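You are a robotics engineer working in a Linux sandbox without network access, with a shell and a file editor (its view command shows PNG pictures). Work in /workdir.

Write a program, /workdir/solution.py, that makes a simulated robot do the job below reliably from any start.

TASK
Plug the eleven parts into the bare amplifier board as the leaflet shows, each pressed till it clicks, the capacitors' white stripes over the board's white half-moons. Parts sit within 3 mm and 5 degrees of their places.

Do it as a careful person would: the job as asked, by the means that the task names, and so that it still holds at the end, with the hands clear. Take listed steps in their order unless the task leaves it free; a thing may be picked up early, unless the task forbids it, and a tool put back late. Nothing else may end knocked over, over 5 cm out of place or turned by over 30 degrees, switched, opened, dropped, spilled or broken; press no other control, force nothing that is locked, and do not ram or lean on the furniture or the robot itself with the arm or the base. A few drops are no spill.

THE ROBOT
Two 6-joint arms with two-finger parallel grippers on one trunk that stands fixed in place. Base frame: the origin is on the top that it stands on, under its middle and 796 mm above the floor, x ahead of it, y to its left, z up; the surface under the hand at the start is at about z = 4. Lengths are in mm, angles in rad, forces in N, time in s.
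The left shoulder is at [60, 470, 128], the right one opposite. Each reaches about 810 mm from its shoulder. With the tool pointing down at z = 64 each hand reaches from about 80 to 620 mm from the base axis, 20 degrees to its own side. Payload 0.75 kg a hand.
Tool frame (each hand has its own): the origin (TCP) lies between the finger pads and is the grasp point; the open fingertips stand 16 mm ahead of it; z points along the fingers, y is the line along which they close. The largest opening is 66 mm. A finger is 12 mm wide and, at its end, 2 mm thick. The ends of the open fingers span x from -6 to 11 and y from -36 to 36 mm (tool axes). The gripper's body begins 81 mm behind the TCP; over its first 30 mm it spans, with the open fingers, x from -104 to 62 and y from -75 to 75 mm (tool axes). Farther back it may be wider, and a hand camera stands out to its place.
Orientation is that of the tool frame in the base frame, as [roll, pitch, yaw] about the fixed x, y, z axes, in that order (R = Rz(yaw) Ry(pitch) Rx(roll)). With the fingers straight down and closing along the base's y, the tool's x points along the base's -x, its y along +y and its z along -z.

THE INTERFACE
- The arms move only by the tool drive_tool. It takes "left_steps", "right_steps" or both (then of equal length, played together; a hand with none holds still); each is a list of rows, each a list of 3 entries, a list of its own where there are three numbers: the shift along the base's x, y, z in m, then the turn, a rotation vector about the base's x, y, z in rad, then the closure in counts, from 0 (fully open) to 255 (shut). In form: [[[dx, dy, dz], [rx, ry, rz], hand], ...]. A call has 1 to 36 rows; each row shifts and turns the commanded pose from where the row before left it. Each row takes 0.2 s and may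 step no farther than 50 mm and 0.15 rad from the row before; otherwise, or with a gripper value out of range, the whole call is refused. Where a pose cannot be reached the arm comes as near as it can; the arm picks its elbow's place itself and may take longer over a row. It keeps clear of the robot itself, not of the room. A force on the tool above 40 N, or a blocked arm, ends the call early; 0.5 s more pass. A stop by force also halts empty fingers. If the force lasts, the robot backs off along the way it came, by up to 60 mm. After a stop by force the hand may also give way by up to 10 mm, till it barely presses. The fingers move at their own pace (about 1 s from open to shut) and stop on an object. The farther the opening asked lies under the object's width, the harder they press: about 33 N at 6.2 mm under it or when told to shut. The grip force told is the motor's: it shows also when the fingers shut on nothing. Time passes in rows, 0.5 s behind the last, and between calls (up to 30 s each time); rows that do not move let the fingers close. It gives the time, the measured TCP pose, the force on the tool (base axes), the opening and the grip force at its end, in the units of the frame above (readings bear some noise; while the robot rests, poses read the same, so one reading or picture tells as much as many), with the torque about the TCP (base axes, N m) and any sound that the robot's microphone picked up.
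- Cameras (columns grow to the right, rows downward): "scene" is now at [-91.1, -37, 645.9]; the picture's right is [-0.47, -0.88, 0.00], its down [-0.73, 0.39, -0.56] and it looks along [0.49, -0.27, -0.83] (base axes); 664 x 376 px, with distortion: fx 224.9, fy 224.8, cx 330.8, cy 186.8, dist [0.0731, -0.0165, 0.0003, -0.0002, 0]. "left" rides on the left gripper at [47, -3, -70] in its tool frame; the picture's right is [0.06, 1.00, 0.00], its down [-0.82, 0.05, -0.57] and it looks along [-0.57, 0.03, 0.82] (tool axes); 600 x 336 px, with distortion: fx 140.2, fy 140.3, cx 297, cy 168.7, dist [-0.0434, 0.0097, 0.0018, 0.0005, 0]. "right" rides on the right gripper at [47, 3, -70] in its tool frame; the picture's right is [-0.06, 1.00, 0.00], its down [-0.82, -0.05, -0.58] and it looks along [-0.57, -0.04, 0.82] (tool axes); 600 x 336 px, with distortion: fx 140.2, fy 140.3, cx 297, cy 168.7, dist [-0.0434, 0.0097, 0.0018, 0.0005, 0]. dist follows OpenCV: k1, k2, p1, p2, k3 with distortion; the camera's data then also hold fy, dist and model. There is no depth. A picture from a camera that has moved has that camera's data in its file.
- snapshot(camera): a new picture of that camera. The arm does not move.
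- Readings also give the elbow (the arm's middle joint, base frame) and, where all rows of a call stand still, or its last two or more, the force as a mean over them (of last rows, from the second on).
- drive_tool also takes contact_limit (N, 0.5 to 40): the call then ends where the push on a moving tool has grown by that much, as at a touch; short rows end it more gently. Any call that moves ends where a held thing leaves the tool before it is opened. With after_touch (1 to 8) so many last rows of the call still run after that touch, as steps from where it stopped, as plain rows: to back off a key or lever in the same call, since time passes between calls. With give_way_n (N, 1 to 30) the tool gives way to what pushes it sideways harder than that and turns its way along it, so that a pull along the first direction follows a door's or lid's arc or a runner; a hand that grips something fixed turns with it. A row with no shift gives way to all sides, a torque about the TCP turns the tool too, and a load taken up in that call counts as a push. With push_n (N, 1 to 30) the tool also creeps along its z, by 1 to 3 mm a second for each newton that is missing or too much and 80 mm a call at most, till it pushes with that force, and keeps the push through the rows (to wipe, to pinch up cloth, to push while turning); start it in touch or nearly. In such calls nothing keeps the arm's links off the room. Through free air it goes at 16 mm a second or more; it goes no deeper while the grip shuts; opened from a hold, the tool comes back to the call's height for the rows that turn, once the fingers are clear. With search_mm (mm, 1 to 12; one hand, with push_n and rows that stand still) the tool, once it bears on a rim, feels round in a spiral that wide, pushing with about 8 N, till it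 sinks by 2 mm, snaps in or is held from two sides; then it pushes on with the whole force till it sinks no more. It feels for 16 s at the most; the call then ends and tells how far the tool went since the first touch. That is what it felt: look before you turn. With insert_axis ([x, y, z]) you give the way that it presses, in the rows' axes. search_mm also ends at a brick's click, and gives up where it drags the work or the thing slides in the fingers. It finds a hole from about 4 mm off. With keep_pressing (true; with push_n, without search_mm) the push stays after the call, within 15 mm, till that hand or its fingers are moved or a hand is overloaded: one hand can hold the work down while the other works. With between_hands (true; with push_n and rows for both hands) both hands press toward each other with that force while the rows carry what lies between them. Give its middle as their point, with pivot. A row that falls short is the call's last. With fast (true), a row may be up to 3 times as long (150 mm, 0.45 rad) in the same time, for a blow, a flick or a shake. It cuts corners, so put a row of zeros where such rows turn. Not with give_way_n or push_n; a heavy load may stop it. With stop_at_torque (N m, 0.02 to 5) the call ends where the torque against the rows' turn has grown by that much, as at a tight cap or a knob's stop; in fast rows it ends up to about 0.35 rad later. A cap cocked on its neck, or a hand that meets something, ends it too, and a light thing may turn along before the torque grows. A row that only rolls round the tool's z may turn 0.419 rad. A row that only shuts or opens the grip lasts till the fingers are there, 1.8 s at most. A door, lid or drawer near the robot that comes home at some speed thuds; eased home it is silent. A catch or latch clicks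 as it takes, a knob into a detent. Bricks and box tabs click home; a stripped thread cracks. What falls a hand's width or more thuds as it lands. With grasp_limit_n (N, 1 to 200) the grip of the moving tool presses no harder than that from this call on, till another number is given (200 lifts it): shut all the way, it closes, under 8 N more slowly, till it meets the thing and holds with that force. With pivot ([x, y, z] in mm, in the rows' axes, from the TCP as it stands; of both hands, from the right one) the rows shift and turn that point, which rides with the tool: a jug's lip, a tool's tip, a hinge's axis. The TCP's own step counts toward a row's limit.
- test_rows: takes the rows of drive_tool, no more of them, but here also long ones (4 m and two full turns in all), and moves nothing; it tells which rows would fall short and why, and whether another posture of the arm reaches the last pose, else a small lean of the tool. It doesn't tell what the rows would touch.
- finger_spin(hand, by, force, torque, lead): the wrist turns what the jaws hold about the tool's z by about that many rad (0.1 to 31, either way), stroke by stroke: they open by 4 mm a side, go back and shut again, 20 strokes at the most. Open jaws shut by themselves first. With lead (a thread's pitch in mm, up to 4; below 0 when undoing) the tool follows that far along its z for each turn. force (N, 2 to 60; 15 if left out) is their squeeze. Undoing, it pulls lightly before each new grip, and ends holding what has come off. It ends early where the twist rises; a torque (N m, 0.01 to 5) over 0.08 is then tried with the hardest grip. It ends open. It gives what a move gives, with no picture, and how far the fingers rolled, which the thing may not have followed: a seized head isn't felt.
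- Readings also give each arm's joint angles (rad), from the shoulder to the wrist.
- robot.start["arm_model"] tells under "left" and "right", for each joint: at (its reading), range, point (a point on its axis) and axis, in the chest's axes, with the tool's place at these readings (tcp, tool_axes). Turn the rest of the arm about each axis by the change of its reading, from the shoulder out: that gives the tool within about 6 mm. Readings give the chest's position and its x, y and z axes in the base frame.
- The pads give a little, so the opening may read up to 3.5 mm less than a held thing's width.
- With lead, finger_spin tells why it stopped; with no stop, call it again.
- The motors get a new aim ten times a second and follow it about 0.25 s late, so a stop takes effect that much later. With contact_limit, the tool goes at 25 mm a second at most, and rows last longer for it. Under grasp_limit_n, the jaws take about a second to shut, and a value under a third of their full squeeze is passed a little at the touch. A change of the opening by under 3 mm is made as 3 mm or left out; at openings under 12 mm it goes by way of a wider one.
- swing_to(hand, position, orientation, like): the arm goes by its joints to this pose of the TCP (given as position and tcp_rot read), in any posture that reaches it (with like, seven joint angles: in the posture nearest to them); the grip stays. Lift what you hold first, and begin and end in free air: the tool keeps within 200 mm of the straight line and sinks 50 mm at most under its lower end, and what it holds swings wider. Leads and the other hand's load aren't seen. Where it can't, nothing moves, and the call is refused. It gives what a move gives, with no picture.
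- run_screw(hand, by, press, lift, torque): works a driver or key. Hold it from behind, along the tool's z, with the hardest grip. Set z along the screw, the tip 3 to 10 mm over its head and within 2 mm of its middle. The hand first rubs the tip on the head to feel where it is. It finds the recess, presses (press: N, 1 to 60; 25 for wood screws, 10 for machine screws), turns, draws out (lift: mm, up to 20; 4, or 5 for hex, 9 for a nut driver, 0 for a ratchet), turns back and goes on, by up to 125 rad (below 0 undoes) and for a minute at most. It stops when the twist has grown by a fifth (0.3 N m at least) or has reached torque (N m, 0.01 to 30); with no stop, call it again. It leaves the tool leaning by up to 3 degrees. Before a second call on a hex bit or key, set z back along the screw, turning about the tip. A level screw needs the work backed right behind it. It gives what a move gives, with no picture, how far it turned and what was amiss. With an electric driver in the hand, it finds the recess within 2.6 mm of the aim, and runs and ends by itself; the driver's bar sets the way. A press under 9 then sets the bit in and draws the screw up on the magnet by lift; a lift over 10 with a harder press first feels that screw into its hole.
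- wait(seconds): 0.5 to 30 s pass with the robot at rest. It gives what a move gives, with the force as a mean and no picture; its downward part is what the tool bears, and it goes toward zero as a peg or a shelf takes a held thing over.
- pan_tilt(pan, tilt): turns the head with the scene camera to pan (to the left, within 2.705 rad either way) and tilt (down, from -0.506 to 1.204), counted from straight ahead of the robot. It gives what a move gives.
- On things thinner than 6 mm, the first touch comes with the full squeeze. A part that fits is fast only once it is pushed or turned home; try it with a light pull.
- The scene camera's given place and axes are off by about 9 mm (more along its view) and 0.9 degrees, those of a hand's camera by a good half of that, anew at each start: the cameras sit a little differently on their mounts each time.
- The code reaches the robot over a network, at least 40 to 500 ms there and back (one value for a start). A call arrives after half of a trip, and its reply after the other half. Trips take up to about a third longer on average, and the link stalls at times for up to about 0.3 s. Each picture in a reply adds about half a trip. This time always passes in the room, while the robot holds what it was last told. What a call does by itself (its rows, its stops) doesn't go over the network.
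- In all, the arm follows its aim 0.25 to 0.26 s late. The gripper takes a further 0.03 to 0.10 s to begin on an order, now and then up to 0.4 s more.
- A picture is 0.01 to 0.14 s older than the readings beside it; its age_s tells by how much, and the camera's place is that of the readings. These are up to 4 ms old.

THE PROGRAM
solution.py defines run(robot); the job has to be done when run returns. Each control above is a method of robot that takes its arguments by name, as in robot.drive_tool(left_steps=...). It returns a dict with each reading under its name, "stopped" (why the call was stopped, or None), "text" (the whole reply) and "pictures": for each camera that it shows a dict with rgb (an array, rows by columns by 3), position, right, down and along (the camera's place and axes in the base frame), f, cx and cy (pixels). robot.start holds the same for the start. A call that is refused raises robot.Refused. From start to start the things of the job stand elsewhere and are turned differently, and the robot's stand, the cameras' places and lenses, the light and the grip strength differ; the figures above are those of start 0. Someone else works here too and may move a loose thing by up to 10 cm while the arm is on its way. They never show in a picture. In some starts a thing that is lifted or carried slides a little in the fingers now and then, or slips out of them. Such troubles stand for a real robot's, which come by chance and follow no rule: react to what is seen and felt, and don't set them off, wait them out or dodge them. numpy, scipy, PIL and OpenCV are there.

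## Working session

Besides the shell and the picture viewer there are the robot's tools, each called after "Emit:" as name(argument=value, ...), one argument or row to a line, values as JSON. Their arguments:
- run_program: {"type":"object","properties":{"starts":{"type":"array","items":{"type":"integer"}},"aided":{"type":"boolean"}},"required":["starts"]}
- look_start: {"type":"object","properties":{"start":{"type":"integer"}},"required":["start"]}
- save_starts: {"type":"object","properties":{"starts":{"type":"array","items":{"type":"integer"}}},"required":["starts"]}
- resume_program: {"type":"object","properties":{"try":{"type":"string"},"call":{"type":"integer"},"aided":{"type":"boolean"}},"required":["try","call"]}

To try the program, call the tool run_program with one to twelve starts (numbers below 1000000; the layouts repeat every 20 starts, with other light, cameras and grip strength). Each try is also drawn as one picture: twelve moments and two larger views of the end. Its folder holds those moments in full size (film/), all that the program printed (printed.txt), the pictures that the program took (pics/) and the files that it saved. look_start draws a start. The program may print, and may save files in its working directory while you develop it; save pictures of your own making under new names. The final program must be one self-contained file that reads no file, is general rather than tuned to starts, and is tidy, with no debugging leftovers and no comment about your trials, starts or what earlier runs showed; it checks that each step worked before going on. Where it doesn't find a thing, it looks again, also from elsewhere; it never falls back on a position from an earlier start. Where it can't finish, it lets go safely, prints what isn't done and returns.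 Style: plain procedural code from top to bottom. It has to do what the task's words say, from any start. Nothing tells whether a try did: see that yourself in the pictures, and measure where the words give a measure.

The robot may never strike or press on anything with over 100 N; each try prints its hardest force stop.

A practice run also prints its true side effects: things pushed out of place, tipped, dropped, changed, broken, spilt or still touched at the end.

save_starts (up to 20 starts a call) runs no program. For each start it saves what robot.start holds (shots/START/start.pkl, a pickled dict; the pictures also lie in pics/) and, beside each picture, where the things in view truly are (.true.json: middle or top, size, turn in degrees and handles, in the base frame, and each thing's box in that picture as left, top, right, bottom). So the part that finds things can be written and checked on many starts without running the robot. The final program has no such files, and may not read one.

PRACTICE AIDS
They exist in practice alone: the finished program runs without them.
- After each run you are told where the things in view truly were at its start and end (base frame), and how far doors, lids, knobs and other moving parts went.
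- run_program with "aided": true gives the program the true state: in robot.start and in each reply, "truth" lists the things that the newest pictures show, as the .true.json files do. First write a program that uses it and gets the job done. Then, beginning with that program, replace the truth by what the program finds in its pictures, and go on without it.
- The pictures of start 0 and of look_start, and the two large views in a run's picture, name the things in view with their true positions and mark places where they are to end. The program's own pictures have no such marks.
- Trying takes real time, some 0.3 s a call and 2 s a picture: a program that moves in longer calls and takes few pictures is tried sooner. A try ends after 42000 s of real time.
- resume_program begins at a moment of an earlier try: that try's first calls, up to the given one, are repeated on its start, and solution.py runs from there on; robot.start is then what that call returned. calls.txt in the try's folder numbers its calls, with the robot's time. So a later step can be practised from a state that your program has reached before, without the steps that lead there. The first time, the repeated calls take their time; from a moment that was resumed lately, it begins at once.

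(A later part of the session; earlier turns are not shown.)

View /workdir/v/a.png

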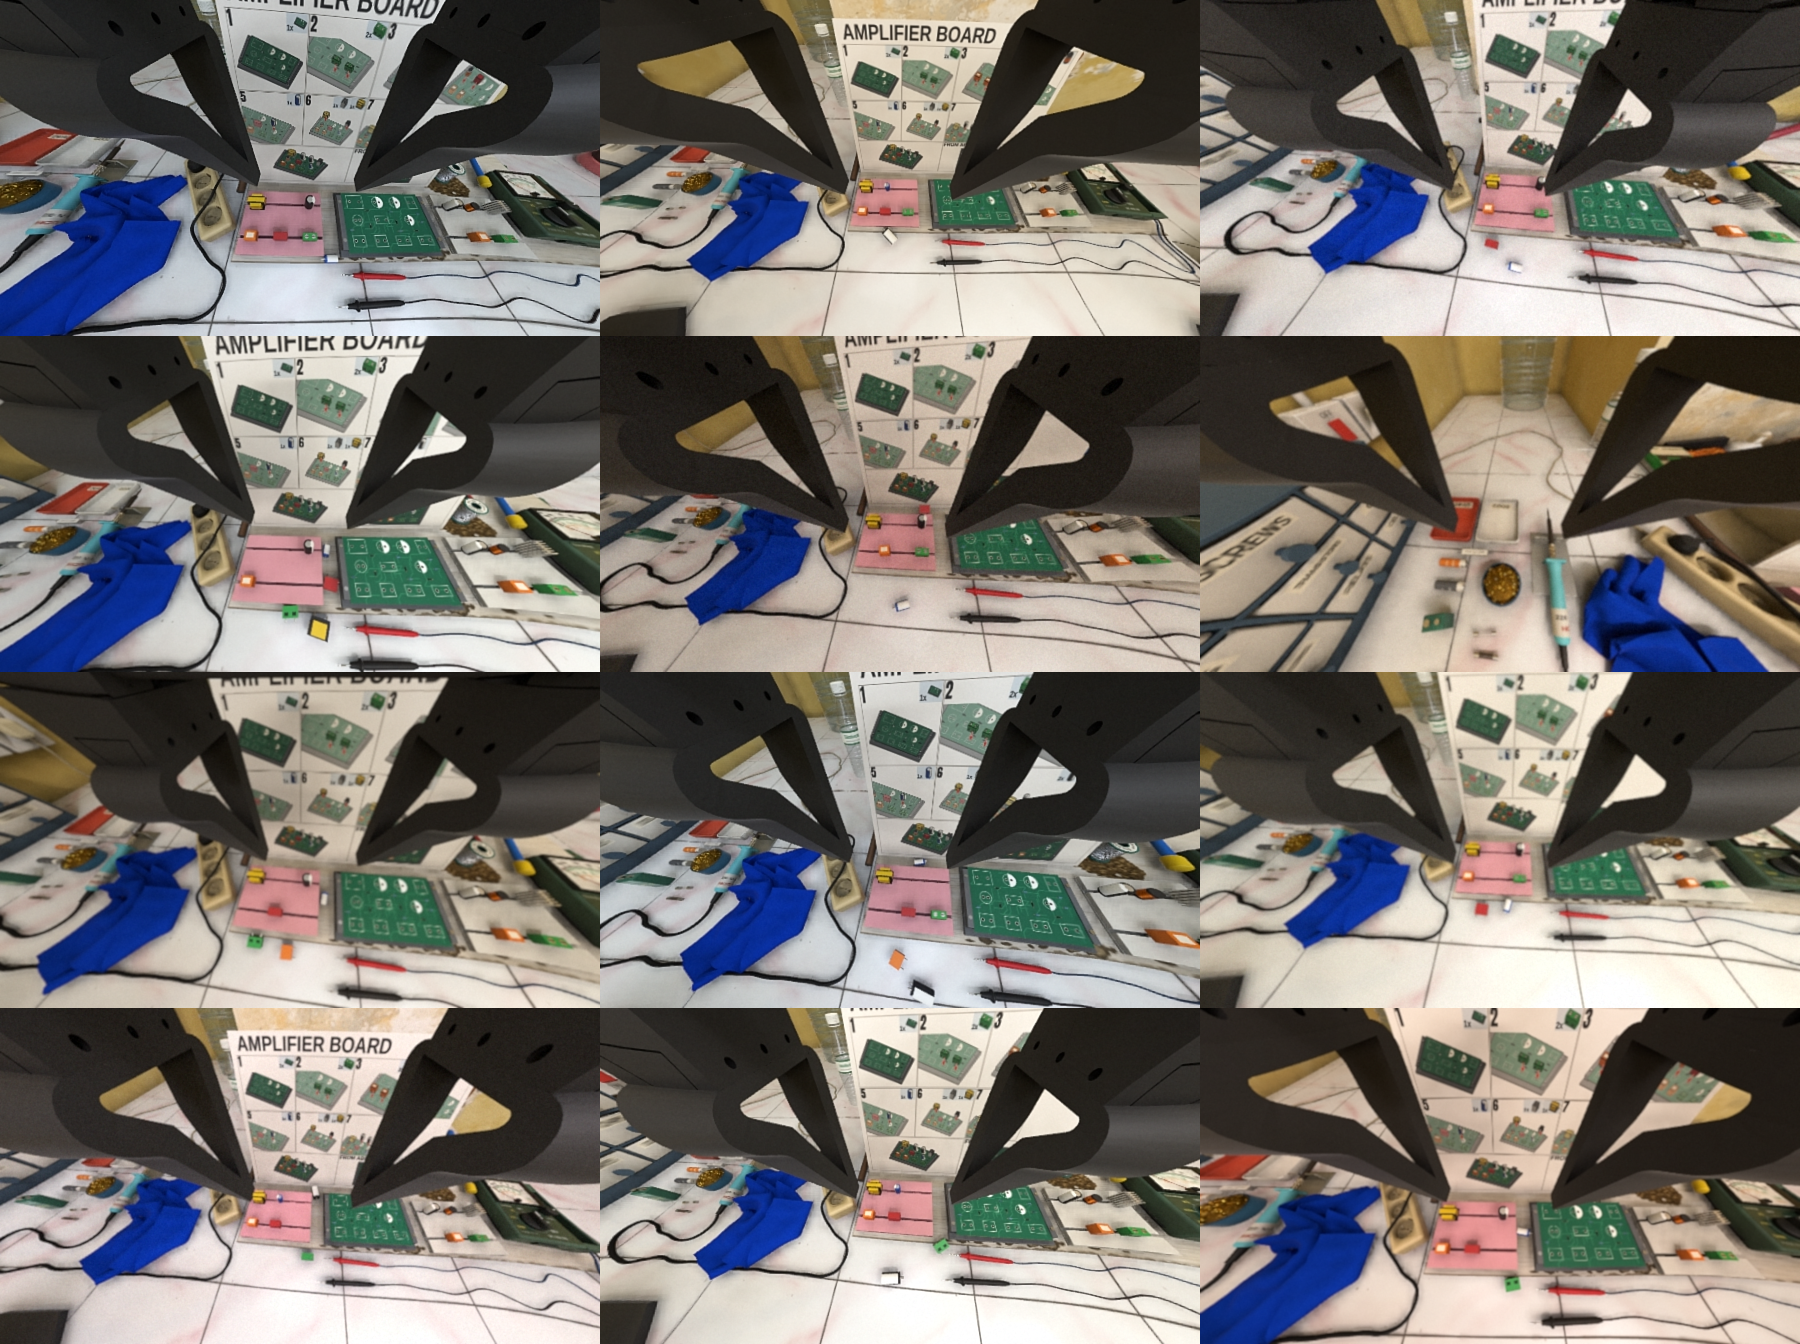

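```bash
cd /workdir
cat > devlog.py <<'E'
import pickle
class Logged:
    def __init__(s,robot):
        s.r=robot; s.start=robot.start; s.Refused=robot.Refused; s.f=open('log.pkl','wb'); pickle.dump(('start',{},dict(robot.start)),s.f)
    def __getattr__(s,n):
        def call(**k):
            o=getattr(s.r,n)(**k); pickle.dump((n,k,dict(o)),s.f); s.f.flush(); return o
        return call
E
cat > mover.py <<'E'
import numpy as np
from scipy.spatial.transform import Rotation as Rot
def pose(r,h): return np.array(r[h+'_position']), Rot.from_euler('xyz',r[h+'_tcp_rot'])
DOWN=Rot.from_matrix(np.diag([-1.,1,-1]))
CMD={}
def init(robot):
    for h in ('left','right'): CMD[h]=list(pose(robot.start,h))+[0]
def go(robot,h,p,R=None,g=None,v=25,hold=2,**k):
    p0,R0,g0=CMD[h]
    R=R0 if R is None else R; g=g0 if g is None else g
    d=np.array(p,float)-p0; rv=(R*R0.inv()).as_rotvec()
    n=int(max(np.ceil(np.linalg.norm(d)/v),np.ceil(np.linalg.norm(rv)/0.12),1))
    rows=[[list(d/n/1000),list(rv/n),g]]*n+[[[0,0,0],[0,0,0],g]]*hold
    r=robot.drive_tool(**{h+'_steps':rows},**k)
    CMD[h]=[np.array(p,float),R,g]
    p1,R1=pose(r,h)
    if r['stopped'] or np.linalg.norm(p1-p)>15:
        print(h,'want',np.round(p),'got',p1,r['stopped'],r['text'][:200].split('clock')[0]); CMD[h]=[p1,R1,g]
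    return r
def ori(yaw=0,pitch=0,roll=0): return Rot.from_euler('ZYX',[yaw,pitch,roll],degrees=True)*DOWN
E
cat > e2.py <<'E'
def run(robot):
    robot=Logged(robot); init(robot)
    rng=np.random.default_rng(1)
    go(robot,'left',[250,300,250],DOWN)
    for (x,y,z,yaw,pitch,roll) in [(350,-105,200,0,0,0),(350,-105,130,0,0,0),(330,-105,80,0,0,0),(360,-70,70,0,0,0),(360,-140,70,0,0,0),(320,-70,70,0,0,0),(320,-140,70,0,0,0),
        (300,-105,90,0,25,0),(320,-105,110,0,-25,0),(340,-105,110,0,0,25),(340,-105,110,0,0,-25),(340,-105,110,45,0,0),(340,-105,110,90,0,0),(340,-105,110,-45,0,0),(340,-105,110,-90,0,0),
        (330,-250,110,0,0,0),(330,20,110,0,0,0),(250,-105,110,0,0,0),(250,0,110,0,0,0),(300,-200,120,30,-20,0),(300,0,140,-30,-20,0),(350,-105,130,0,0,0)]:
        go(robot,'right',[x,y,z],ori(yaw,pitch,roll)); robot.snapshot(camera='right')
    go(robot,'right',[330,-105,100],DOWN)
    for ax in range(3):
        p=np.array([330,-105,100.])
        for d in [1]*8+[-1]*12+[1]*4:
            p[ax]+=d; go(robot,'right',p,hold=0)
    for g in (128,255,0):
        go(robot,'right',[250,-105,100],g=g,hold=6); robot.snapshot(camera='right')
    go(robot,'right',[250,-350,250],DOWN)
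    for (x,y,z,yaw,pitch,roll) in [(330,50,200,0,0,0),(330,50,130,0,0,0),(320,-10,90,0,0,0),(350,10,90,0,0,0),(260,-30,90,0,0,0),(260,60,90,0,0,0),(300,0,110,-45,0,0),(300,0,110,-90,0,0),(300,0,110,-135,0,0),(300,0,110,30,0,0),(320,-40,110,0,-25,0),(320,-40,110,0,0,-25),(300,50,110,0,0,20),(280,30,110,0,20,0),(330,50,130,0,0,0)]:
        go(robot,'left',[x,y,z],ori(yaw,pitch,roll)); robot.snapshot(camera='left')
    for g in (128,255,0):
        go(robot,'left',[250,30,100],g=g,hold=6); robot.snapshot(camera='left')
E
cat devlog.py mover.py e2.py > solution.py
```

```text
(no output)
```

Emit:
run_program(
  starts=[12],
)

```text
start 12: the program ran to its end; ended at 175 s after 161 calls; force stops 0; side effects: none; picture: runs/004_start12/film.png
truly, at the start (base frame, mm): bare amplifier board in its holder middle [357.0, -105.0, 16.0], turned -90.0 degrees; yellow transformer middle [386.0, 138.0, 25.0], turned -91.0 degrees; tall black striped capacitor middle [387.0, -255.0, 29.0], turned 90.0 degrees; tall black striped capacitor middle [383.0, 38.0, 29.0], turned -91.0 degrees; upright cooling block middle [387.0, -355.0, 27.0], turned -90.0 degrees; copper choke coil middle [387.0, -305.0, 23.0], turned -90.0 degrees; red film capacitor middle [324.0, 90.0, 23.0], turned -91.0 degrees; short blue striped capacitor middle [384.0, 88.0, 24.0], turned 89.0 degrees; orange speaker relay middle [326.0, 140.0, 22.0], turned -91.0 degrees; orange speaker relay middle [327.0, -279.0, 22.0], turned -90.0 degrees; green terminal block middle [323.0, 40.0, 21.0], turned -91.0 degrees; green terminal block middle [327.0, -331.0, 21.0], turned -90.0 degrees; white slotted parts stand middle [357.0, -305.0, 10.0], turned -90.0 degrees; solder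 spool middle [471.0, -295.0, 26.0], turned -65.0 degrees; blue test lead middle [265.0, -363.0, 3.0]; pink slotted parts stand middle [354.0, 89.0, 10.0], turned -91.0 degrees
truly, at the end (base frame, mm): bare amplifier board in its holder middle [357.0, -105.0, 16.0], turned -90.0 degrees; yellow transformer middle [386.0, 138.0, 25.0], turned -91.0 degrees; tall black striped capacitor middle [387.0, -255.0, 29.0], turned 90.0 degrees; tall black striped capacitor middle [383.0, 38.0, 29.0], turned -91.0 degrees; upright cooling block middle [387.0, -355.0, 27.0], turned -90.0 degrees; copper choke coil middle [387.0, -305.0, 23.0], turned -90.0 degrees; red film capacitor middle [324.0, 90.0, 23.0], turned -91.0 degrees; short blue striped capacitor middle [384.0, 88.0, 24.0], turned 89.0 degrees; orange speaker relay middle [326.0, 140.0, 22.0], turned -91.0 degrees; orange speaker relay middle [327.0, -279.0, 22.0], turned -90.0 degrees; green terminal block middle [323.0, 40.0, 21.0], turned -91.0 degrees; green terminal block middle [327.0, -331.0, 21.0], turned -90.0 degrees; black test probe middle [233.0, -49.0, 6.0], turned 91.0 degrees; red test probe middle [269.0, -64.0, 6.0], turned 87.0 degrees; pink slotted parts stand middle [354.0, 89.0, 10.0], turned -91.0 degrees; black test lead middle [238.0, -358.0, 3.0]
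truly, parts that move: multimeter range dial turns from -120 (shut) to 80 (open) degrees: 0 at the start, 0 to 0 on the way, 0 at the end
```

```bash
cd /workdir; ls runs runs/*/ | tail -20
```

```text
runs/002_start1/:
pics

runs/003_start12/:
calls.txt
film
film.png
pics
printed.txt
solution.py

runs/004_start12/:
calls.txt
film
film.png
log.pkl
pics
printed.txt
solution.py
```

```bash
cd /workdir; cat > dv.py <<'E'
import pickle, numpy as np, cv2
from scipy.spatial.transform import Rotation as Rot
np.set_printoptions(precision=2,suppress=True,linewidth=200)
def load(run):
    L=[]
    with open(f'runs/{run}/log.pkl','rb') as f:
        while True:
            try: L.append(pickle.load(f))
            except EOFError: return L
def shots(L):
    out=[];last=None
    for i,(n,k,o) in enumerate(L):
        if 'left_position' in o: last=o
        if n=='snapshot':
            c=k['camera']; out.append(dict(i=i,hand=c,pic=o['pictures'][c],read=last))
    return out
def save(name,img,s=1):
    if s!=1: img=cv2.resize(img,None,fx=s,fy=s,interpolation=cv2.INTER_CUBIC)
    cv2.imwrite(f'v/{name}.png',np.clip(img,0,255).astype(np.uint8)[...,::-1] if img.ndim==3 else np.clip(img,0,255).astype(np.uint8))
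def sheet(ims,cols):
    h=max(i.shape[0] for i in ims); w=max(i.shape[1] for i in ims); rows=(len(ims)+cols-1)//cols
    W=np.zeros((rows*h,cols*w,3),np.uint8)
    for k,i in enumerate(ims): W[k//cols*h:k//cols*h+i.shape[0],k%cols*w:k%cols*w+i.shape[1]]=np.clip(i,0,255)
    return W
E
python3 - <<'E'
from dv import *
L=load('004_start12'); S=shots(L)
print(L[2][2].keys())
save('a',sheet([S[i]['pic']['rgb'][::-1,::-1] for i in (1,2,22,23,24,28,40,41,42)],3))
for n,k,o in L:
    if n=='drive_tool' and 'right_steps' in k and len(k['right_steps'])==1:
        print(np.array(k['right_steps'][0][0])*1000,o['right_position'],o['right_force'],o['right_joint angles'],o['clock'])
E
```

```text
dict_keys(['stopped', 'text', 'clock', 'left_position', 'left_tcp_rot', 'left_force', 'left_mean force', 'left_moment', 'left_opening', 'left_finger_force', 'left_joint angles', 'left_elbow', 'right_position', 'right_tcp_rot', 'right_force', 'right_mean force', 'right_moment', 'right_opening', 'right_finger_force', 'right_joint angles', 'right_elbow', "right joints allow a turn about the tool's z of", 'chest position', 'chest axes', 'head pan, tilt', 'pictures'])
[1. 0. 0.] [330.4, -107.2, 91.1] [2.5, 3.0, -0.6] [0.934, 0.396, 0.0, 1.484, -0.009, 1.283, 0.932] 60.9
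[1. 0. 0.] [330.4, -107.2, 91.2] [1.6, 3.4, -0.3] [0.934, 0.394, 0.0, 1.484, -0.009, 1.283, 0.932] 61.7
[1. 0. 0.] [330.5, -107.2, 91.3] [2.3, 3.6, -0.8] [0.934, 0.394, 0.0, 1.484, -0.009, 1.283, 0.932] 62.6
[1. 0. 0.] [330.9, -107.5, 91.5] [1.7, 1.3, -1.9] [0.932, 0.394, 0.0, 1.484, -0.009, 1.283, 0.932] 63.4
[1. 0. 0.] [331.8, -108.2, 91.9] [-1.8, -2.7, -2.1] [0.93, 0.394, 0.0, 1.484, -0.009, 1.283, 0.93] 64.2
[1. 0. 0.] [332.9, -108.6, 91.9] [-1.1, -1.0, -1.8] [0.929, 0.394, 0.0, 1.484, -0.009, 1.283, 0.929] 65.0
[1. 0. 0.] [334.0, -108.1, 92.9] [-1.1, -2.8, -2.3] [0.927, 0.394, 0.0, 1.478, -0.009, 1.283, 0.927] 65.8
[1. 0. 0.] [335.1, -108.5, 93.3] [-2.4, -2.6, -1.3] [0.925, 0.394, 0.0, 1.478, -0.009, 1.283, 0.925] 66.6
[-1.  0.  0.] [335.2, -108.4, 93.5] [-1.2, -2.2, -2.2] [0.923, 0.394, 0.0, 1.478, -0.009, 1.283, 0.925] 67.4
[-1.  0.  0.] [335.3, -108.3, 93.7] [-0.6, -0.8, -0.6] [0.923, 0.394, 0.0, 1.477, -0.009, 1.283, 0.925] 68.2
[-1.  0.  0.] [335.3, -108.2, 93.8] [0.6, -0.9, -0.8] [0.923, 0.394, 0.0, 1.477, -0.009, 1.283, 0.925] 69.0
[-1.  0.  0.] [334.8, -108.3, 94.1] [2.0, 2.0, 0.1] [0.925, 0.394, 0.0, 1.477, -0.009, 1.283, 0.925] 69.8
[-1.  0.  0.] [333.8, -107.2, 94.0] [2.8, 2.7, -0.9] [0.927, 0.394, 0.0, 1.477, -0.009, 1.283, 0.929] 70.6
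[-1.  0.  0.] [332.8, -107.5, 93.3] [4.1, 4.8, 0.4] [0.93, 0.393, 0.0, 1.48, -0.009, 1.283, 0.93] 71.3
[-1.  0.  0.] [332.7, -107.5, 93.3] [3.5, 4.3, 0.4] [0.93, 0.393, 0.0, 1.48, -0.009, 1.283, 0.93] 72.2
[-1.  0.  0.] [331.5, -107.3, 92.9] [3.2, 4.8, 0.8] [0.932, 0.393, 0.0, 1.482, -0.009, 1.283, 0.932] 72.9
[-1.  0.  0.] [330.4, -107.4, 91.8] [3.9, 4.9, -0.1] [0.934, 0.393, 0.0, 1.487, -0.009, 1.279, 0.934] 73.7
[-1.  0.  0.] [329.4, -107.2, 91.1] [4.7, 5.2, -0.8] [0.935, 0.393, 0.0, 1.489, -0.009, 1.279, 0.937] 74.5
[-1.  0.  0.] [327.6, -107.4, 90.7] [3.7, 5.4, -0.2] [0.937, 0.391, 0.0, 1.494, -0.009, 1.278, 0.939] 75.3
[-1.  0.  0.] [326.8, -107.9, 91.3] [4.6, 6.0, 0.4] [0.939, 0.387, 0.0, 1.497, -0.009, 1.278, 0.941] 76.1
[1. 0. 0.] [326.6, -107.9, 91.3] [2.7, 3.7, -0.7] [0.939, 0.387, 0.0, 1.497, -0.009, 1.278, 0.941] 76.9
[1. 0. 0.] [326.6, -107.9, 91.4] [2.4, 3.3, -0.4] [0.939, 0.386, 0.0, 1.497, -0.009, 1.278, 0.941] 77.7
[1. 0. 0.] [326.6, -107.9, 91.6] [0.9, 1.7, -1.0] [0.939, 0.386, 0.0, 1.497, -0.009, 1.278, 0.941] 78.5
[1. 0. 0.] [326.8, -107.9, 91.8] [-1.2, 0.1, -1.5] [0.939, 0.386, 0.0, 1.497, -0.009, 1.278, 0.941] 79.3
[0. 1. 0.] [327.1, -107.6, 91.9] [-0.5, 0.0, -2.0] [0.939, 0.386, 0.0, 1.496, -0.009, 1.278, 0.941] 80.1
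[0. 1. 0.] [327.3, -107.4, 92.2] [-1.8, -2.1, -2.1] [0.939, 0.386, 0.0, 1.496, -0.009, 1.278, 0.941] 80.9
[0. 1. 0.] [328.1, -106.4, 94.2] [-2.9, -2.8, -0.8] [0.939, 0.386, 0.0, 1.489, -0.009, 1.279, 0.941] 81.8
[0. 1. 0.] [328.3, -106.2, 94.6] [-3.4, -2.5, -1.9] [0.939, 0.386, 0.0, 1.487, -0.009, 1.279, 0.941] 82.5
[0. 1. 0.] [328.5, -104.9, 96.1] [-2.0, -2.9, -1.8] [0.939, 0.386, 0.0, 1.482, -0.009, 1.281, 0.941] 83.3
[0. 1. 0.] [329.1, -104.0, 97.1] [-2.8, -4.1, -1.3] [0.941, 0.386, 0.0, 1.478, -0.009, 1.283, 0.942] 84.1
[0. 1. 0.] [328.7, -102.7, 98.2] [-4.2, -4.8, -0.8] [0.942, 0.386, 0.0, 1.473, -0.009, 1.285, 0.944] 84.9
[0. 1. 0.] [329.4, -101.5, 98.1] [-3.9, -5.1, -1.2] [0.942, 0.391, 0.0, 1.468, -0.009, 1.286, 0.944] 85.7
[ 0. -1.  0.] [329.4, -101.4, 98.2] [-2.3, -3.2, -0.2] [0.942, 0.391, 0.0, 1.466, -0.009, 1.288, 0.946] 86.5
[ 0. -1.  0.] [329.4, -101.3, 98.2] [-1.8, -1.4, 0.1] [0.944, 0.391, 0.0, 1.466, -0.009, 1.288, 0.946] 87.3
[ 0. -1.  0.] [329.4, -101.3, 98.2] [-0.1, 0.6, 0.6] [0.944, 0.391, 0.0, 1.466, -0.009, 1.288, 0.946] 88.1
[ 0. -1.  0.] [329.3, -101.4, 98.1] [1.2, 2.2, 1.1] [0.944, 0.391, 0.0, 1.466, -0.007, 1.288, 0.946] 88.9
[ 0. -1.  0.] [328.6, -102.3, 96.6] [2.5, 3.7, 1.2] [0.942, 0.391, 0.0, 1.471, -0.007, 1.286, 0.946] 89.7
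[ 0. -1.  0.] [328.8, -103.3, 96.0] [2.8, 3.9, 1.0] [0.942, 0.391, 0.0, 1.475, -0.007, 1.286, 0.944] 90.5
[ 0. -1.  0.] [328.7, -104.4, 94.4] [2.6, 3.5, 1.1] [0.941, 0.391, 0.0, 1.48, -0.007, 1.283, 0.942] 91.3
[ 0. -1.  0.] [328.4, -105.6, 93.3] [3.1, 4.6, -0.2] [0.939, 0.391, 0.0, 1.484, -0.007, 1.281, 0.941] 92.1
[ 0. -1.  0.] [328.5, -105.8, 93.3] [3.4, 4.8, 0.7] [0.939, 0.389, 0.0, 1.485, -0.007, 1.281, 0.939] 92.9
[ 0. -1.  0.] [328.3, -107.7, 91.2] [5.1, 7.0, 0.5] [0.937, 0.389, 0.0, 1.492, -0.007, 1.279, 0.937] 93.8
[ 0. -1.  0.] [328.3, -108.2, 90.7] [5.0, 5.9, 0.1] [0.935, 0.389, 0.0, 1.496, -0.007, 1.276, 0.937] 94.6
[ 0. -1.  0.] [327.9, -109.7, 91.4] [4.9, 5.0, -0.1] [0.935, 0.384, 0.0, 1.501, -0.007, 1.276, 0.935] 95.4
[0. 1. 0.] [327.9, -109.8, 91.5] [1.9, 2.7, -1.6] [0.935, 0.384, 0.0, 1.501, -0.007, 1.276, 0.935] 96.2
[0. 1. 0.] [327.9, -109.8, 91.6] [1.9, 2.9, -0.6] [0.935, 0.384, 0.0, 1.501, -0.007, 1.276, 0.935] 97.0
[0. 1. 0.] [327.9, -109.7, 91.8] [0.7, 0.6, -1.1] [0.935, 0.382, 0.0, 1.501, -0.007, 1.276, 0.935] 97.8
[0. 1. 0.] [328.0, -109.6, 92.1] [-1.4, -0.8, -1.7] [0.935, 0.382, 0.0, 1.501, -0.007, 1.276, 0.935] 98.6
[0. 0. 1.] [328.1, -109.5, 92.3] [-1.6, -1.9, -2.3] [0.935, 0.382, 0.0, 1.501, -0.007, 1.276, 0.935] 99.4
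[0. 0. 1.] [328.1, -109.3, 93.2] [-1.4, -0.1, -2.4] [0.935, 0.382, 0.0, 1.497, -0.007, 1.279, 0.935] 100.2
[0. 0. 1.] [328.3, -109.4, 93.9] [-0.8, -2.1, -3.2] [0.935, 0.382, 0.0, 1.496, -0.007, 1.283, 0.935] 101.0
[0. 0. 1.] [328.4, -109.3, 94.6] [-1.9, -1.3, -2.5] [0.935, 0.382, 0.0, 1.494, -0.007, 1.286, 0.935] 101.8
[0. 0. 1.] [328.2, -109.3, 95.2] [-1.1, -1.2, -1.8] [0.935, 0.382, 0.0, 1.491, -0.007, 1.288, 0.935] 102.6
[0. 0. 1.] [328.2, -109.2, 96.1] [-0.9, -0.6, -1.6] [0.935, 0.382, 0.0, 1.489, -0.007, 1.293, 0.935] 103.4
[0. 0. 1.] [327.9, -109.3, 96.9] [-1.6, -0.9, -2.8] [0.935, 0.382, 0.0, 1.487, -0.007, 1.295, 0.935] 104.2
[0. 0. 1.] [327.9, -109.3, 97.3] [-1.3, -1.9, -2.2] [0.935, 0.38, 0.0, 1.485, -0.007, 1.297, 0.935] 105.0
[ 0.  0. -1.] [328.0, -109.2, 97.6] [-0.4, -0.5, -1.7] [0.935, 0.38, 0.0, 1.485, -0.007, 1.299, 0.935] 105.8
[ 0.  0. -1.] [328.1, -109.1, 97.8] [0.0, -0.2, -1.7] [0.935, 0.38, 0.0, 1.484, -0.007, 1.299, 0.935] 106.6
[ 0.  0. -1.] [328.2, -109.0, 98.0] [0.0, 0.2, -1.7] [0.935, 0.38, 0.0, 1.484, -0.007, 1.299, 0.935] 107.4
[ 0.  0. -1.] [328.8, -108.4, 98.2] [1.5, 1.1, -0.4] [0.935, 0.38, 0.0, 1.484, -0.007, 1.295, 0.935] 108.2
[ 0.  0. -1.] [329.2, -107.9, 98.2] [1.9, 3.2, 0.5] [0.935, 0.38, 0.0, 1.484, -0.007, 1.292, 0.935] 109.0
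[ 0.  0. -1.] [329.7, -107.2, 98.2] [2.7, 2.9, 0.0] [0.935, 0.38, 0.0, 1.484, -0.007, 1.286, 0.935] 109.8
[ 0.  0. -1.] [329.9, -106.9, 98.2] [0.8, 1.5, 1.5] [0.935, 0.38, 0.0, 1.485, -0.007, 1.285, 0.935] 110.6
[ 0.  0. -1.] [330.0, -106.4, 98.1] [2.0, 2.4, 1.1] [0.935, 0.38, 0.0, 1.485, -0.007, 1.281, 0.935] 111.4
[ 0.  0. -1.] [330.0, -106.5, 98.0] [2.5, 2.0, 1.8] [0.935, 0.38, 0.0, 1.485, -0.007, 1.281, 0.935] 112.2
[ 0.  0. -1.] [330.2, -106.1, 97.8] [2.4, 2.0, 1.0] [0.935, 0.38, 0.0, 1.485, -0.007, 1.278, 0.935] 113.0
[ 0.  0. -1.] [330.2, -106.1, 96.8] [1.4, 3.3, 1.3] [0.935, 0.38, 0.0, 1.489, -0.007, 1.274, 0.935] 113.8
[ 0.  0. -1.] [329.9, -106.3, 95.9] [1.9, 1.9, 1.2] [0.935, 0.379, 0.0, 1.492, -0.007, 1.271, 0.935] 114.6
[0. 0. 1.] [329.8, -106.4, 95.7] [0.5, -0.1, 0.3] [0.935, 0.38, 0.0, 1.492, -0.007, 1.271, 0.935] 115.5
[0. 0. 1.] [329.8, -106.4, 95.7] [0.2, -0.1, 0.5] [0.935, 0.38, 0.0, 1.492, -0.007, 1.271, 0.935] 116.3
[0. 0. 1.] [329.8, -106.5, 95.7] [0.1, -0.1, 0.0] [0.935, 0.38, 0.0, 1.492, -0.007, 1.271, 0.935] 117.1
[0. 0. 1.] [329.5, -106.8, 95.7] [-0.6, 0.5, 0.7] [0.935, 0.38, 0.0, 1.492, -0.007, 1.274, 0.935] 117.9
```

View /workdir/v/a.png

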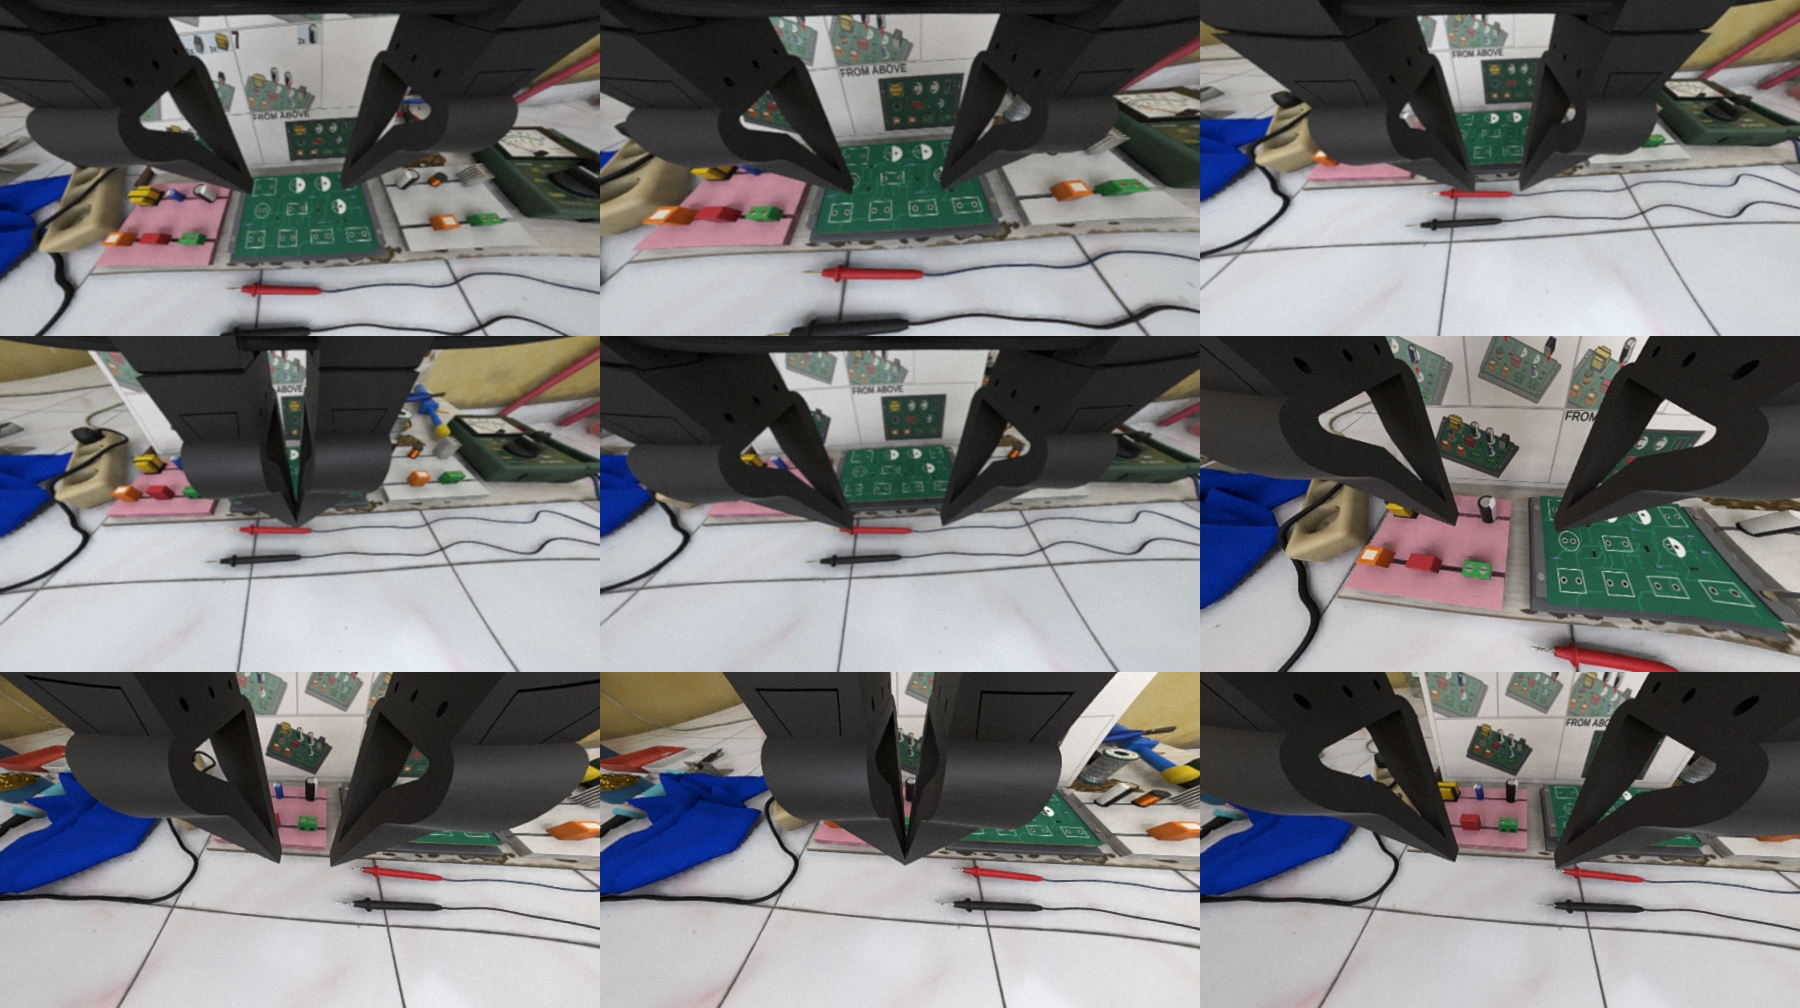

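```bash
cd /workdir; cat >> dv.py <<'E'
def camT(pic):
    T=np.eye(4); T[:3,:3]=Rot.from_matrix(np.c_[pic['right'],pic['down'],pic['along']]).as_matrix(); T[:3,3]=pic['position']; return T
def toolT(r,h):
    T=np.eye(4); T[:3,:3]=Rot.from_euler('xyz',r[h+'_tcp_rot']).as_matrix(); T[:3,3]=r[h+'_position']; return T
def proj(pic,T,P):
    Q=(P-T[:3,3])@T[:3,:3]; z=np.maximum(Q[...,2],1e-3); x=Q[...,0]/z; y=Q[...,1]/z
    k1,k2,p1,p2,k3=pic['dist']; r2=np.minimum(x*x+y*y,12); s=1+r2*(k1+r2*(k2+r2*k3))
    return np.stack([pic['f']*(x*s+2*p1*x*y+p2*(r2+2*x*x))+pic['cx'],pic['fy']*(y*s+p1*(r2+2*y*y)+2*p2*x*y)+pic['cy']],-1)
def ortho(pic,T,x0,x1,y0,y1,z,res):
    X,Y=np.meshgrid(np.arange(x1,x0,-res),np.arange(y1,y0,-res),indexing='ij')
    uv=proj(pic,T,np.stack([X,Y,X*0+z],-1)).astype(np.float32)
    return cv2.remap(pic['rgb'],uv[...,0],uv[...,1],cv2.INTER_CUBIC)
def se3(v):
    T=np.eye(4); T[:3,:3]=Rot.from_rotvec(v[3:6]).as_matrix(); T[:3,3]=v[:3]; return T
def v6(T): return np.r_[T[:3,3],Rot.from_matrix(T[:3,:3]).as_rotvec()]
E
python3 - <<'E'
from dv import *
L=load('004_start12'); S=shots(L)
save('a',sheet([ortho(S[i]['pic'],camT(S[i]['pic']),280,440,-220,10,24,0.33) for i in (1,3,4,21,28,35)],2))
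E
```

```text
(no output)
```

View /workdir/v/a.png

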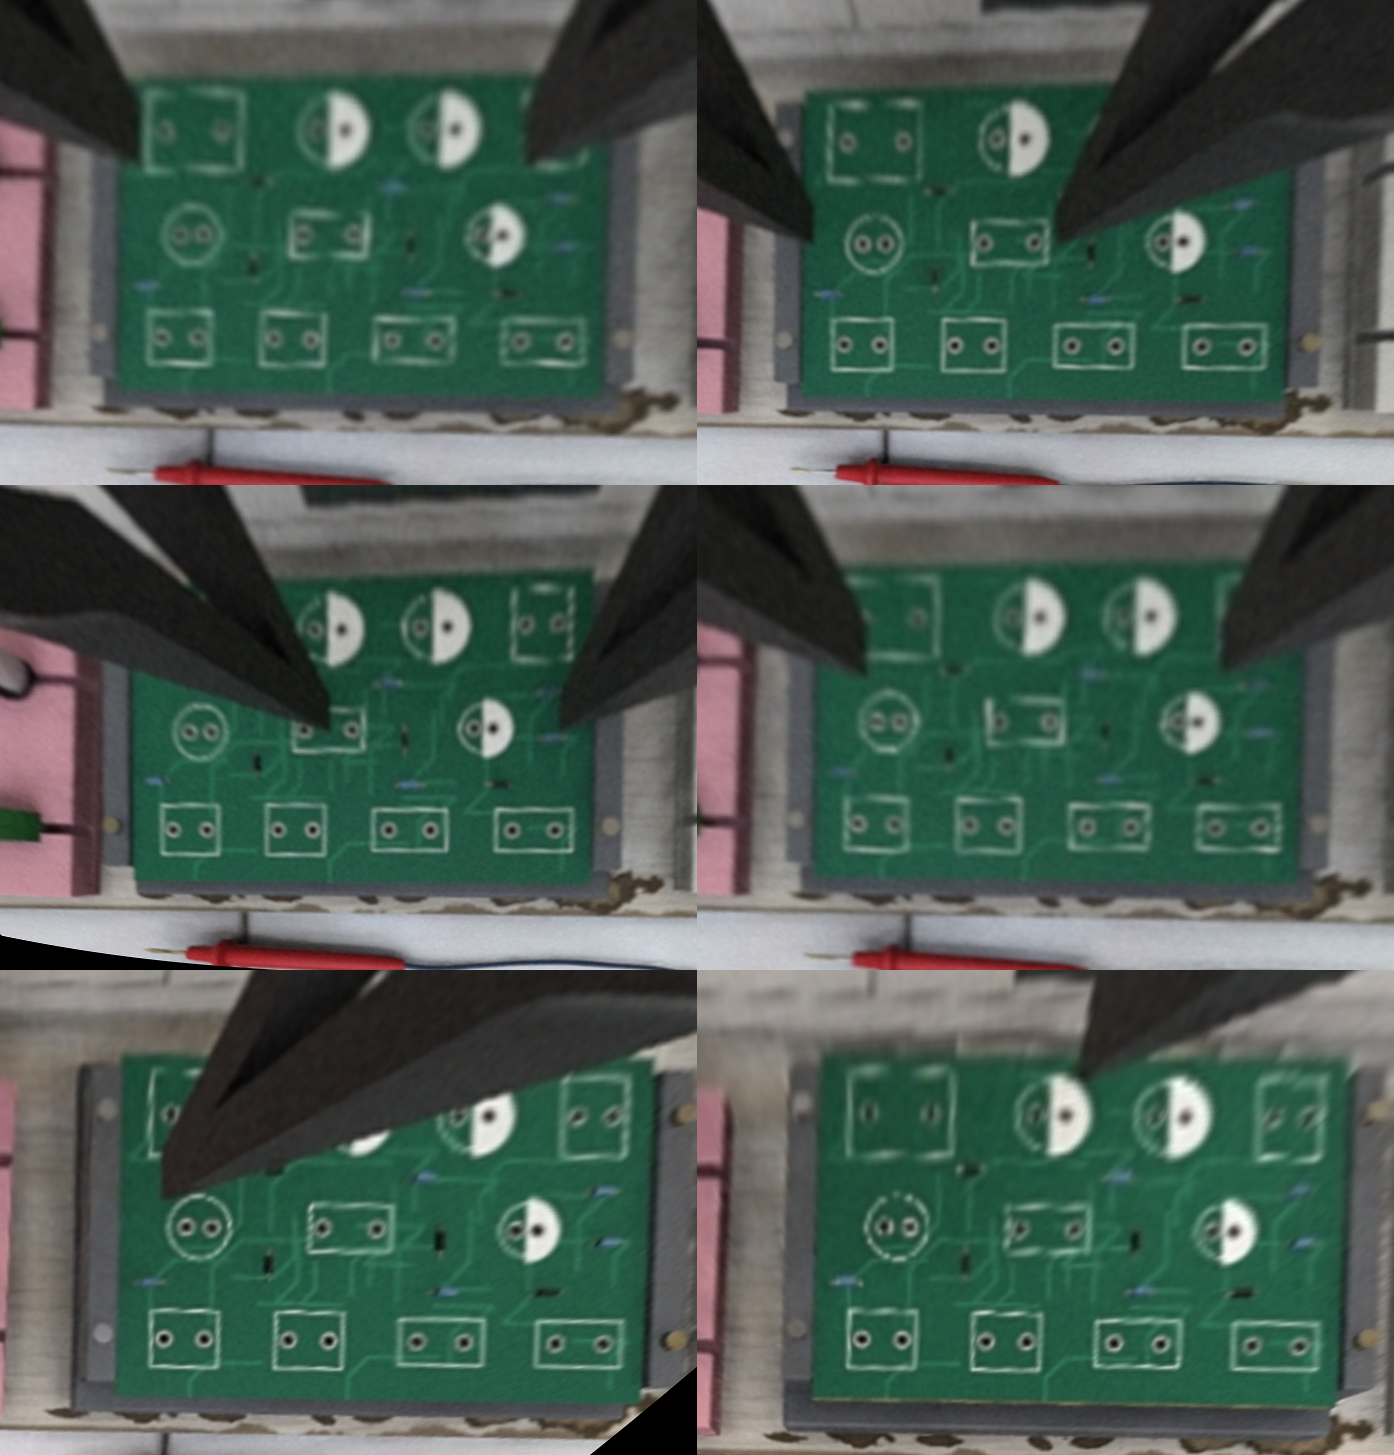

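```bash
cd /workdir; cat > brd.py <<'E'
from dv import *
# x,y,spacing,outline w(y),d(x),kind
SITES=np.array([[36,59,20,34,28,0],[36,11,10,25,25,2],[36,-27,10,25,25,2],[36,-66,12,21,26,0],
[0,59,7.5,20,20,1],[0,12,17,27,16,0],[0,-45,7,20,20,2],
[-36,63,12,23,20,0],[-36,24,12,23,20,0],[-36,-18,15,28,16,0],[-36,-62,15,28,16,0]],float)
RES=0.2
def template(S=SITES,lw=0.8,rh=1.5,rp=2.7):
    X,Y=np.meshgrid(np.arange(-60,60.01,RES),np.arange(-90,90.01,RES),indexing='ij')
    st=lambda d: np.clip(0.5-d/RES,0,1)
    W=np.zeros(X.shape); 
    for x,y,sp,w,d,k in S:
        dx,dy=X-x,Y-y
        sd=np.maximum(abs(dx)-d/2,abs(dy)-w/2) if k==0 else np.hypot(dx,dy)-w/2
        W=np.maximum(W,st(abs(sd)-lw/2))
        if k==2: W=np.maximum(W,st(np.maximum(sd,dy)))
        r=np.hypot(dx,abs(dy)-sp/2)
        a=st(r-rp); W=W*(1-a)+0.6*a; a=st(r-rh); W=W*(1-a)-0.15*a
    return W.astype(np.float32)
_R={}
def rays(pic,ss=1):
    if ss not in _R:
        h,w=pic['rgb'].shape[:2]
        u,v=np.meshgrid((np.arange(w*ss)+.5)/ss-.5,(np.arange(h*ss)+.5)/ss-.5)
        xd=(u-pic['cx'])/pic['f']; yd=(v-pic['cy'])/pic['fy']; x,y=xd.copy(),yd.copy(); k1,k2,p1,p2,k3=pic['dist']
        for _ in range(30):
            r2=x*x+y*y; s=1+r2*(k1+r2*(k2+r2*k3)); x=0.5*x+0.5*(xd-2*p1*x*y-p2*(r2+2*x*x))/s; y=0.5*y+0.5*(yd-p1*(r2+2*y*y)-2*p2*x*y)/s
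        _R[ss]=np.stack([x,y,np.ones_like(x)],-1).astype(np.float32)
    return _R[ss]
def hit(pic,T,ss=1):
    D=rays(pic,ss)@T[:3,:3].T.astype(np.float32); t=-T[2,3]/np.minimum(D[...,2],-1e-3)
    return (T[0,3]+t*D[...,0]).astype(np.float32),(T[1,3]+t*D[...,1]).astype(np.float32)
def render(pic,T,W,sig):
    X,Y=hit(pic,T,3)
    I=cv2.remap(W,(Y+90)/RES,(X+60)/RES,cv2.INTER_LINEAR)
    return cv2.GaussianBlur(cv2.resize(I,None,fx=1/3,fy=1/3,interpolation=cv2.INTER_AREA),(0,0),sig)
def align(pic,T,W,sigs=(4,3,2,1.5,1,0.5,0,0,0),psf=0.8):
    rgb=pic['rgb'].astype(np.float32); b=cv2.GaussianBlur(rgb,(0,0),1.0)
    Wb=cv2.GaussianBlur(W,(0,0),1.2)
    ok=(b[...,1]>1.25*b[...,0])|(b.min(2)>90)
    ok=cv2.morphologyEx(ok.astype(np.uint8),cv2.MORPH_CLOSE,np.ones((7,7),np.uint8)); ok=cv2.erode(ok,np.ones((5,5),np.uint8))>0
    for s in sigs:
        X,Y=hit(pic,T); m=ok&(abs(X)<53)&(abs(Y)<82)
        I=rgb[...,0]
        M=render(pic,T,Wb,psf)
        if s:
            mf=m.astype(np.float32); n=cv2.GaussianBlur(mf,(0,0),s)+1e-6
            I=cv2.GaussianBlur(I*mf,(0,0),s)/n; M=cv2.GaussianBlur(M*mf,(0,0),s)/n
        gy,gx=np.gradient(M)
        P=np.c_[X[m],Y[m],0*X[m]]; uv=proj(pic,T,P); J=[]
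        for k in range(6):
            e=np.zeros(6); e[k]=0.1 if k<3 else 1e-3
            d=(proj(pic,T@se3(e),P)-uv)/e[k]; J.append(-(gx[m]*d[:,0]+gy[m]*d[:,1]))
        J=np.array(J).T; B=np.c_[M[m],np.ones(m.sum()),X[m]/50,Y[m]/80]; w=np.ones(m.sum())
        for _ in range(3):
            A=np.c_[B,J]; c=np.linalg.solve((A.T*w)@A+np.diag([0]*4+[1e-4]*3+[1]*3),(A.T*w)@I[m]); r=I[m]-A@c; w=1/(1+(r/(4*np.median(abs(r))+3))**2)
        T=T@se3(c[4:]/max(c[0],60))
    return T,dict(n=m.sum(),gain=c[0],rms=np.sqrt(np.mean(r**2)),m=m,B=B,c=c,w=w)
def coarse(pic,T,W):
    o=ortho(pic,T,-110,110,-140,140,0,1.0)[::-1,::-1].astype(np.float32)
    g=np.clip((o[...,1]-o[...,0])/(o[...,1]+10)*2,0,1)
    t=np.zeros((130,190),np.float32); t[10:120,10:180]=1-np.clip(cv2.resize(W,(180,120),interpolation=cv2.INTER_AREA)[5:115,5:175],0,1)
    best=None
    for sc in (0.9,0.95,1,1.05,1.1):
      for a in (-4,0,4):
        tt=cv2.warpAffine(t,cv2.getRotationMatrix2D((95,65),a,sc),(190,130))
        c=cv2.matchTemplate(g,tt,cv2.TM_CCOEFF_NORMED); _,v,_,l=cv2.minMaxLoc(c)
        if best is None or v>best[0]: best=(v,sc,a,l)
    v,sc,a,l=best; c=np.array([l[1]+65-110,l[0]+95-140,0.])
    T=T.copy(); T[:3,3]=(T[:3,3]-c)/sc
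    return se3([0,0,0,0,0,-np.radians(a)])@T
E
cat > t1.py <<'E'
from brd import *
L=load('004_start12'); S=shots(L); W=template(); B=se3([357,-105,24,0,0,0]); ims=[];Ts=[]
for s in S:
    T0=np.linalg.inv(B)@camT(s['pic']); T=coarse(s['pic'],T0,W); T,i=align(s['pic'],T,W)
    d=v6(np.linalg.inv(T0)@T); print(len(Ts),s['hand'],i['n'],round(i['gain']),round(i['rms'],1),T[:3,3]-T0[:3,3],np.degrees(T0[:3,:3]@d[3:]))
    Ts.append((T,i))
pickle.dump(Ts,open('ts.pkl','wb'))
E
time python3 t1.py
```

```text
0 right 5790 186 9.6 [-3.45 -1.76 11.11] [1.95 1.43 1.39]
1 right 9137 173 11.3 [-5.04 -3.67 10.55] [2.22 1.13 0.83]
2 right 10457 159 12.1 [-5.75 -2.82  9.71] [1.93 0.86 0.29]
3 right 16927 159 14.1 [-5.96 -4.98  9.46] [2.48 0.56 0.69]
4 right 18627 162 14.5 [-4.81 -3.68 10.7 ] [2.03 1.16 0.14]
5 right 8919 168 12.9 [-5.91 -4.14  9.34] [2.28 0.73 0.48]
6 right 9496 155 11.5 [-5.88 -1.56 11.24] [ 1.51  1.17 -0.16]
7 right 9267 164 11.2 [-1.69 -2.51 11.  ] [ 2.81  0.29 -0.32]
8 right 9631 169 11.4 [-10.48  -3.52   5.36] [0.76 1.4  0.46]
9 right 10034 173 11.5 [-3.76 -4.88  9.28] [ 1.51 -0.39 -0.64]
10 right 9780 172 12.5 [-6.39 -2.95 10.02] [2.75 2.01 1.25]
11 right 12296 163 10.7 [ 0.52 -4.21  9.58] [1.85 1.63 0.34]
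12 right 15682 159 13.2 [ 3.9  -3.36  7.63] [2.03 1.24 0.46]
13 right 11985 168 11.6 [-8.52 -0.57 11.01] [2.54 0.6  0.77]
14 right 14442 149 11.2 [-7.6   3.05 11.44] [2.71 0.37 0.95]
15 right 6671 161 9.6 [-6.48 -3.14 16.16] [1.55 0.91 0.17]
16 right 7075 176 11.3 [-6.13 -4.96 10.14] [2.4  0.85 1.6 ]
17 right 4865 171 9.4 [-5.47 -0.4  10.61] [1.67 1.57 0.02]
18 right 2938 19 30.6 [ 96.23  94.72 -53.37] [-43.31  28.81 -17.6 ]
19 right 3821 216 9.1 [-5.16 -7.71 11.63] [1.57 1.8  0.43]
20 right 3465 179 7.5 [-11.35  -1.71   6.31] [1.41 1.63 1.87]
21 right 9924 172 11.4 [-4.87 -2.19 10.34] [1.84 1.11 0.7 ]
22 right 3041 172 9.5 [-5.44  1.35 10.18] [ 1.4   1.49 -0.4 ]
23 right 2045 128 38.1 [54.09  4.72  0.53] [ 81.93  17.17 -77.39]
24 right 5064 165 9.0 [-5.92 -0.74 10.15] [ 1.71  1.42 -0.03]
25 left 5623 203 11.9 [ 2.18  7.84 -2.29] [0.4  0.44 0.66]
26 left 9001 186 12.0 [ 2.15  6.81 -1.66] [0.62 0.41 0.88]
27 left 8571 179 14.9 [ 2.03  6.61 -2.52] [ 0.66 -0.04  0.88]
28 left 16581 184 15.9 [ 2.16  6.36 -0.92] [0.82 0.34 0.91]
29 left 27502 14 62.3 [  86.47  -10.11 -110.43] [-49.06   0.59  16.81]
30 left 1712 49 20.2 [-44.71  58.47 -60.24] [-10.76 -62.93  -7.92]
31 left 4856 202 10.3 [ 4.32  5.89 -1.89] [0.64 0.42 0.9 ]
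32 left 4126 172 11.2 [ 5.26  4.5  -1.89] [0.65 0.56 0.66]
33 left 7142 49 38.3 [ -5.46  57.53 -18.17] [-10.93   5.59  -5.36]
34 left 21889 189 15.9 [ 3.58  9.48 -6.14] [-0.4   0.22  0.32]
35 left 12864 197 15.4 [ 4.32  7.75 -3.28] [0.14 0.14 1.07]
36 left 7707 197 14.1 [ 3.12  5.15 -2.83] [0.68 0.85 0.6 ]
37 left 12201 20 47.3 [ 68.87  32.53 -97.52] [-23.46   9.21   3.91]
38 left 2455 187 9.4 [ 3.82  7.98 -1.9 ] [0.56 0.71 0.32]
39 left 8681 143 22.5 [  2.01  24.17 -18.58] [-3.98 -0.78 -0.12]
40 left 4037 32 31.1 [-83.19  62.11  40.57] [ 29.14 -51.2  -14.38]
41 left 1582 176 27.1 [ 26.39  35.17 -71.85] [-12.96  -4.76  -5.76]
42 left 932 175 14.1 [-13.45   1.49  -4.48] [ 2.79 -2.7   2.04]
real	0m20.828s
user	0m19.438s
sys	0m2.913s
```

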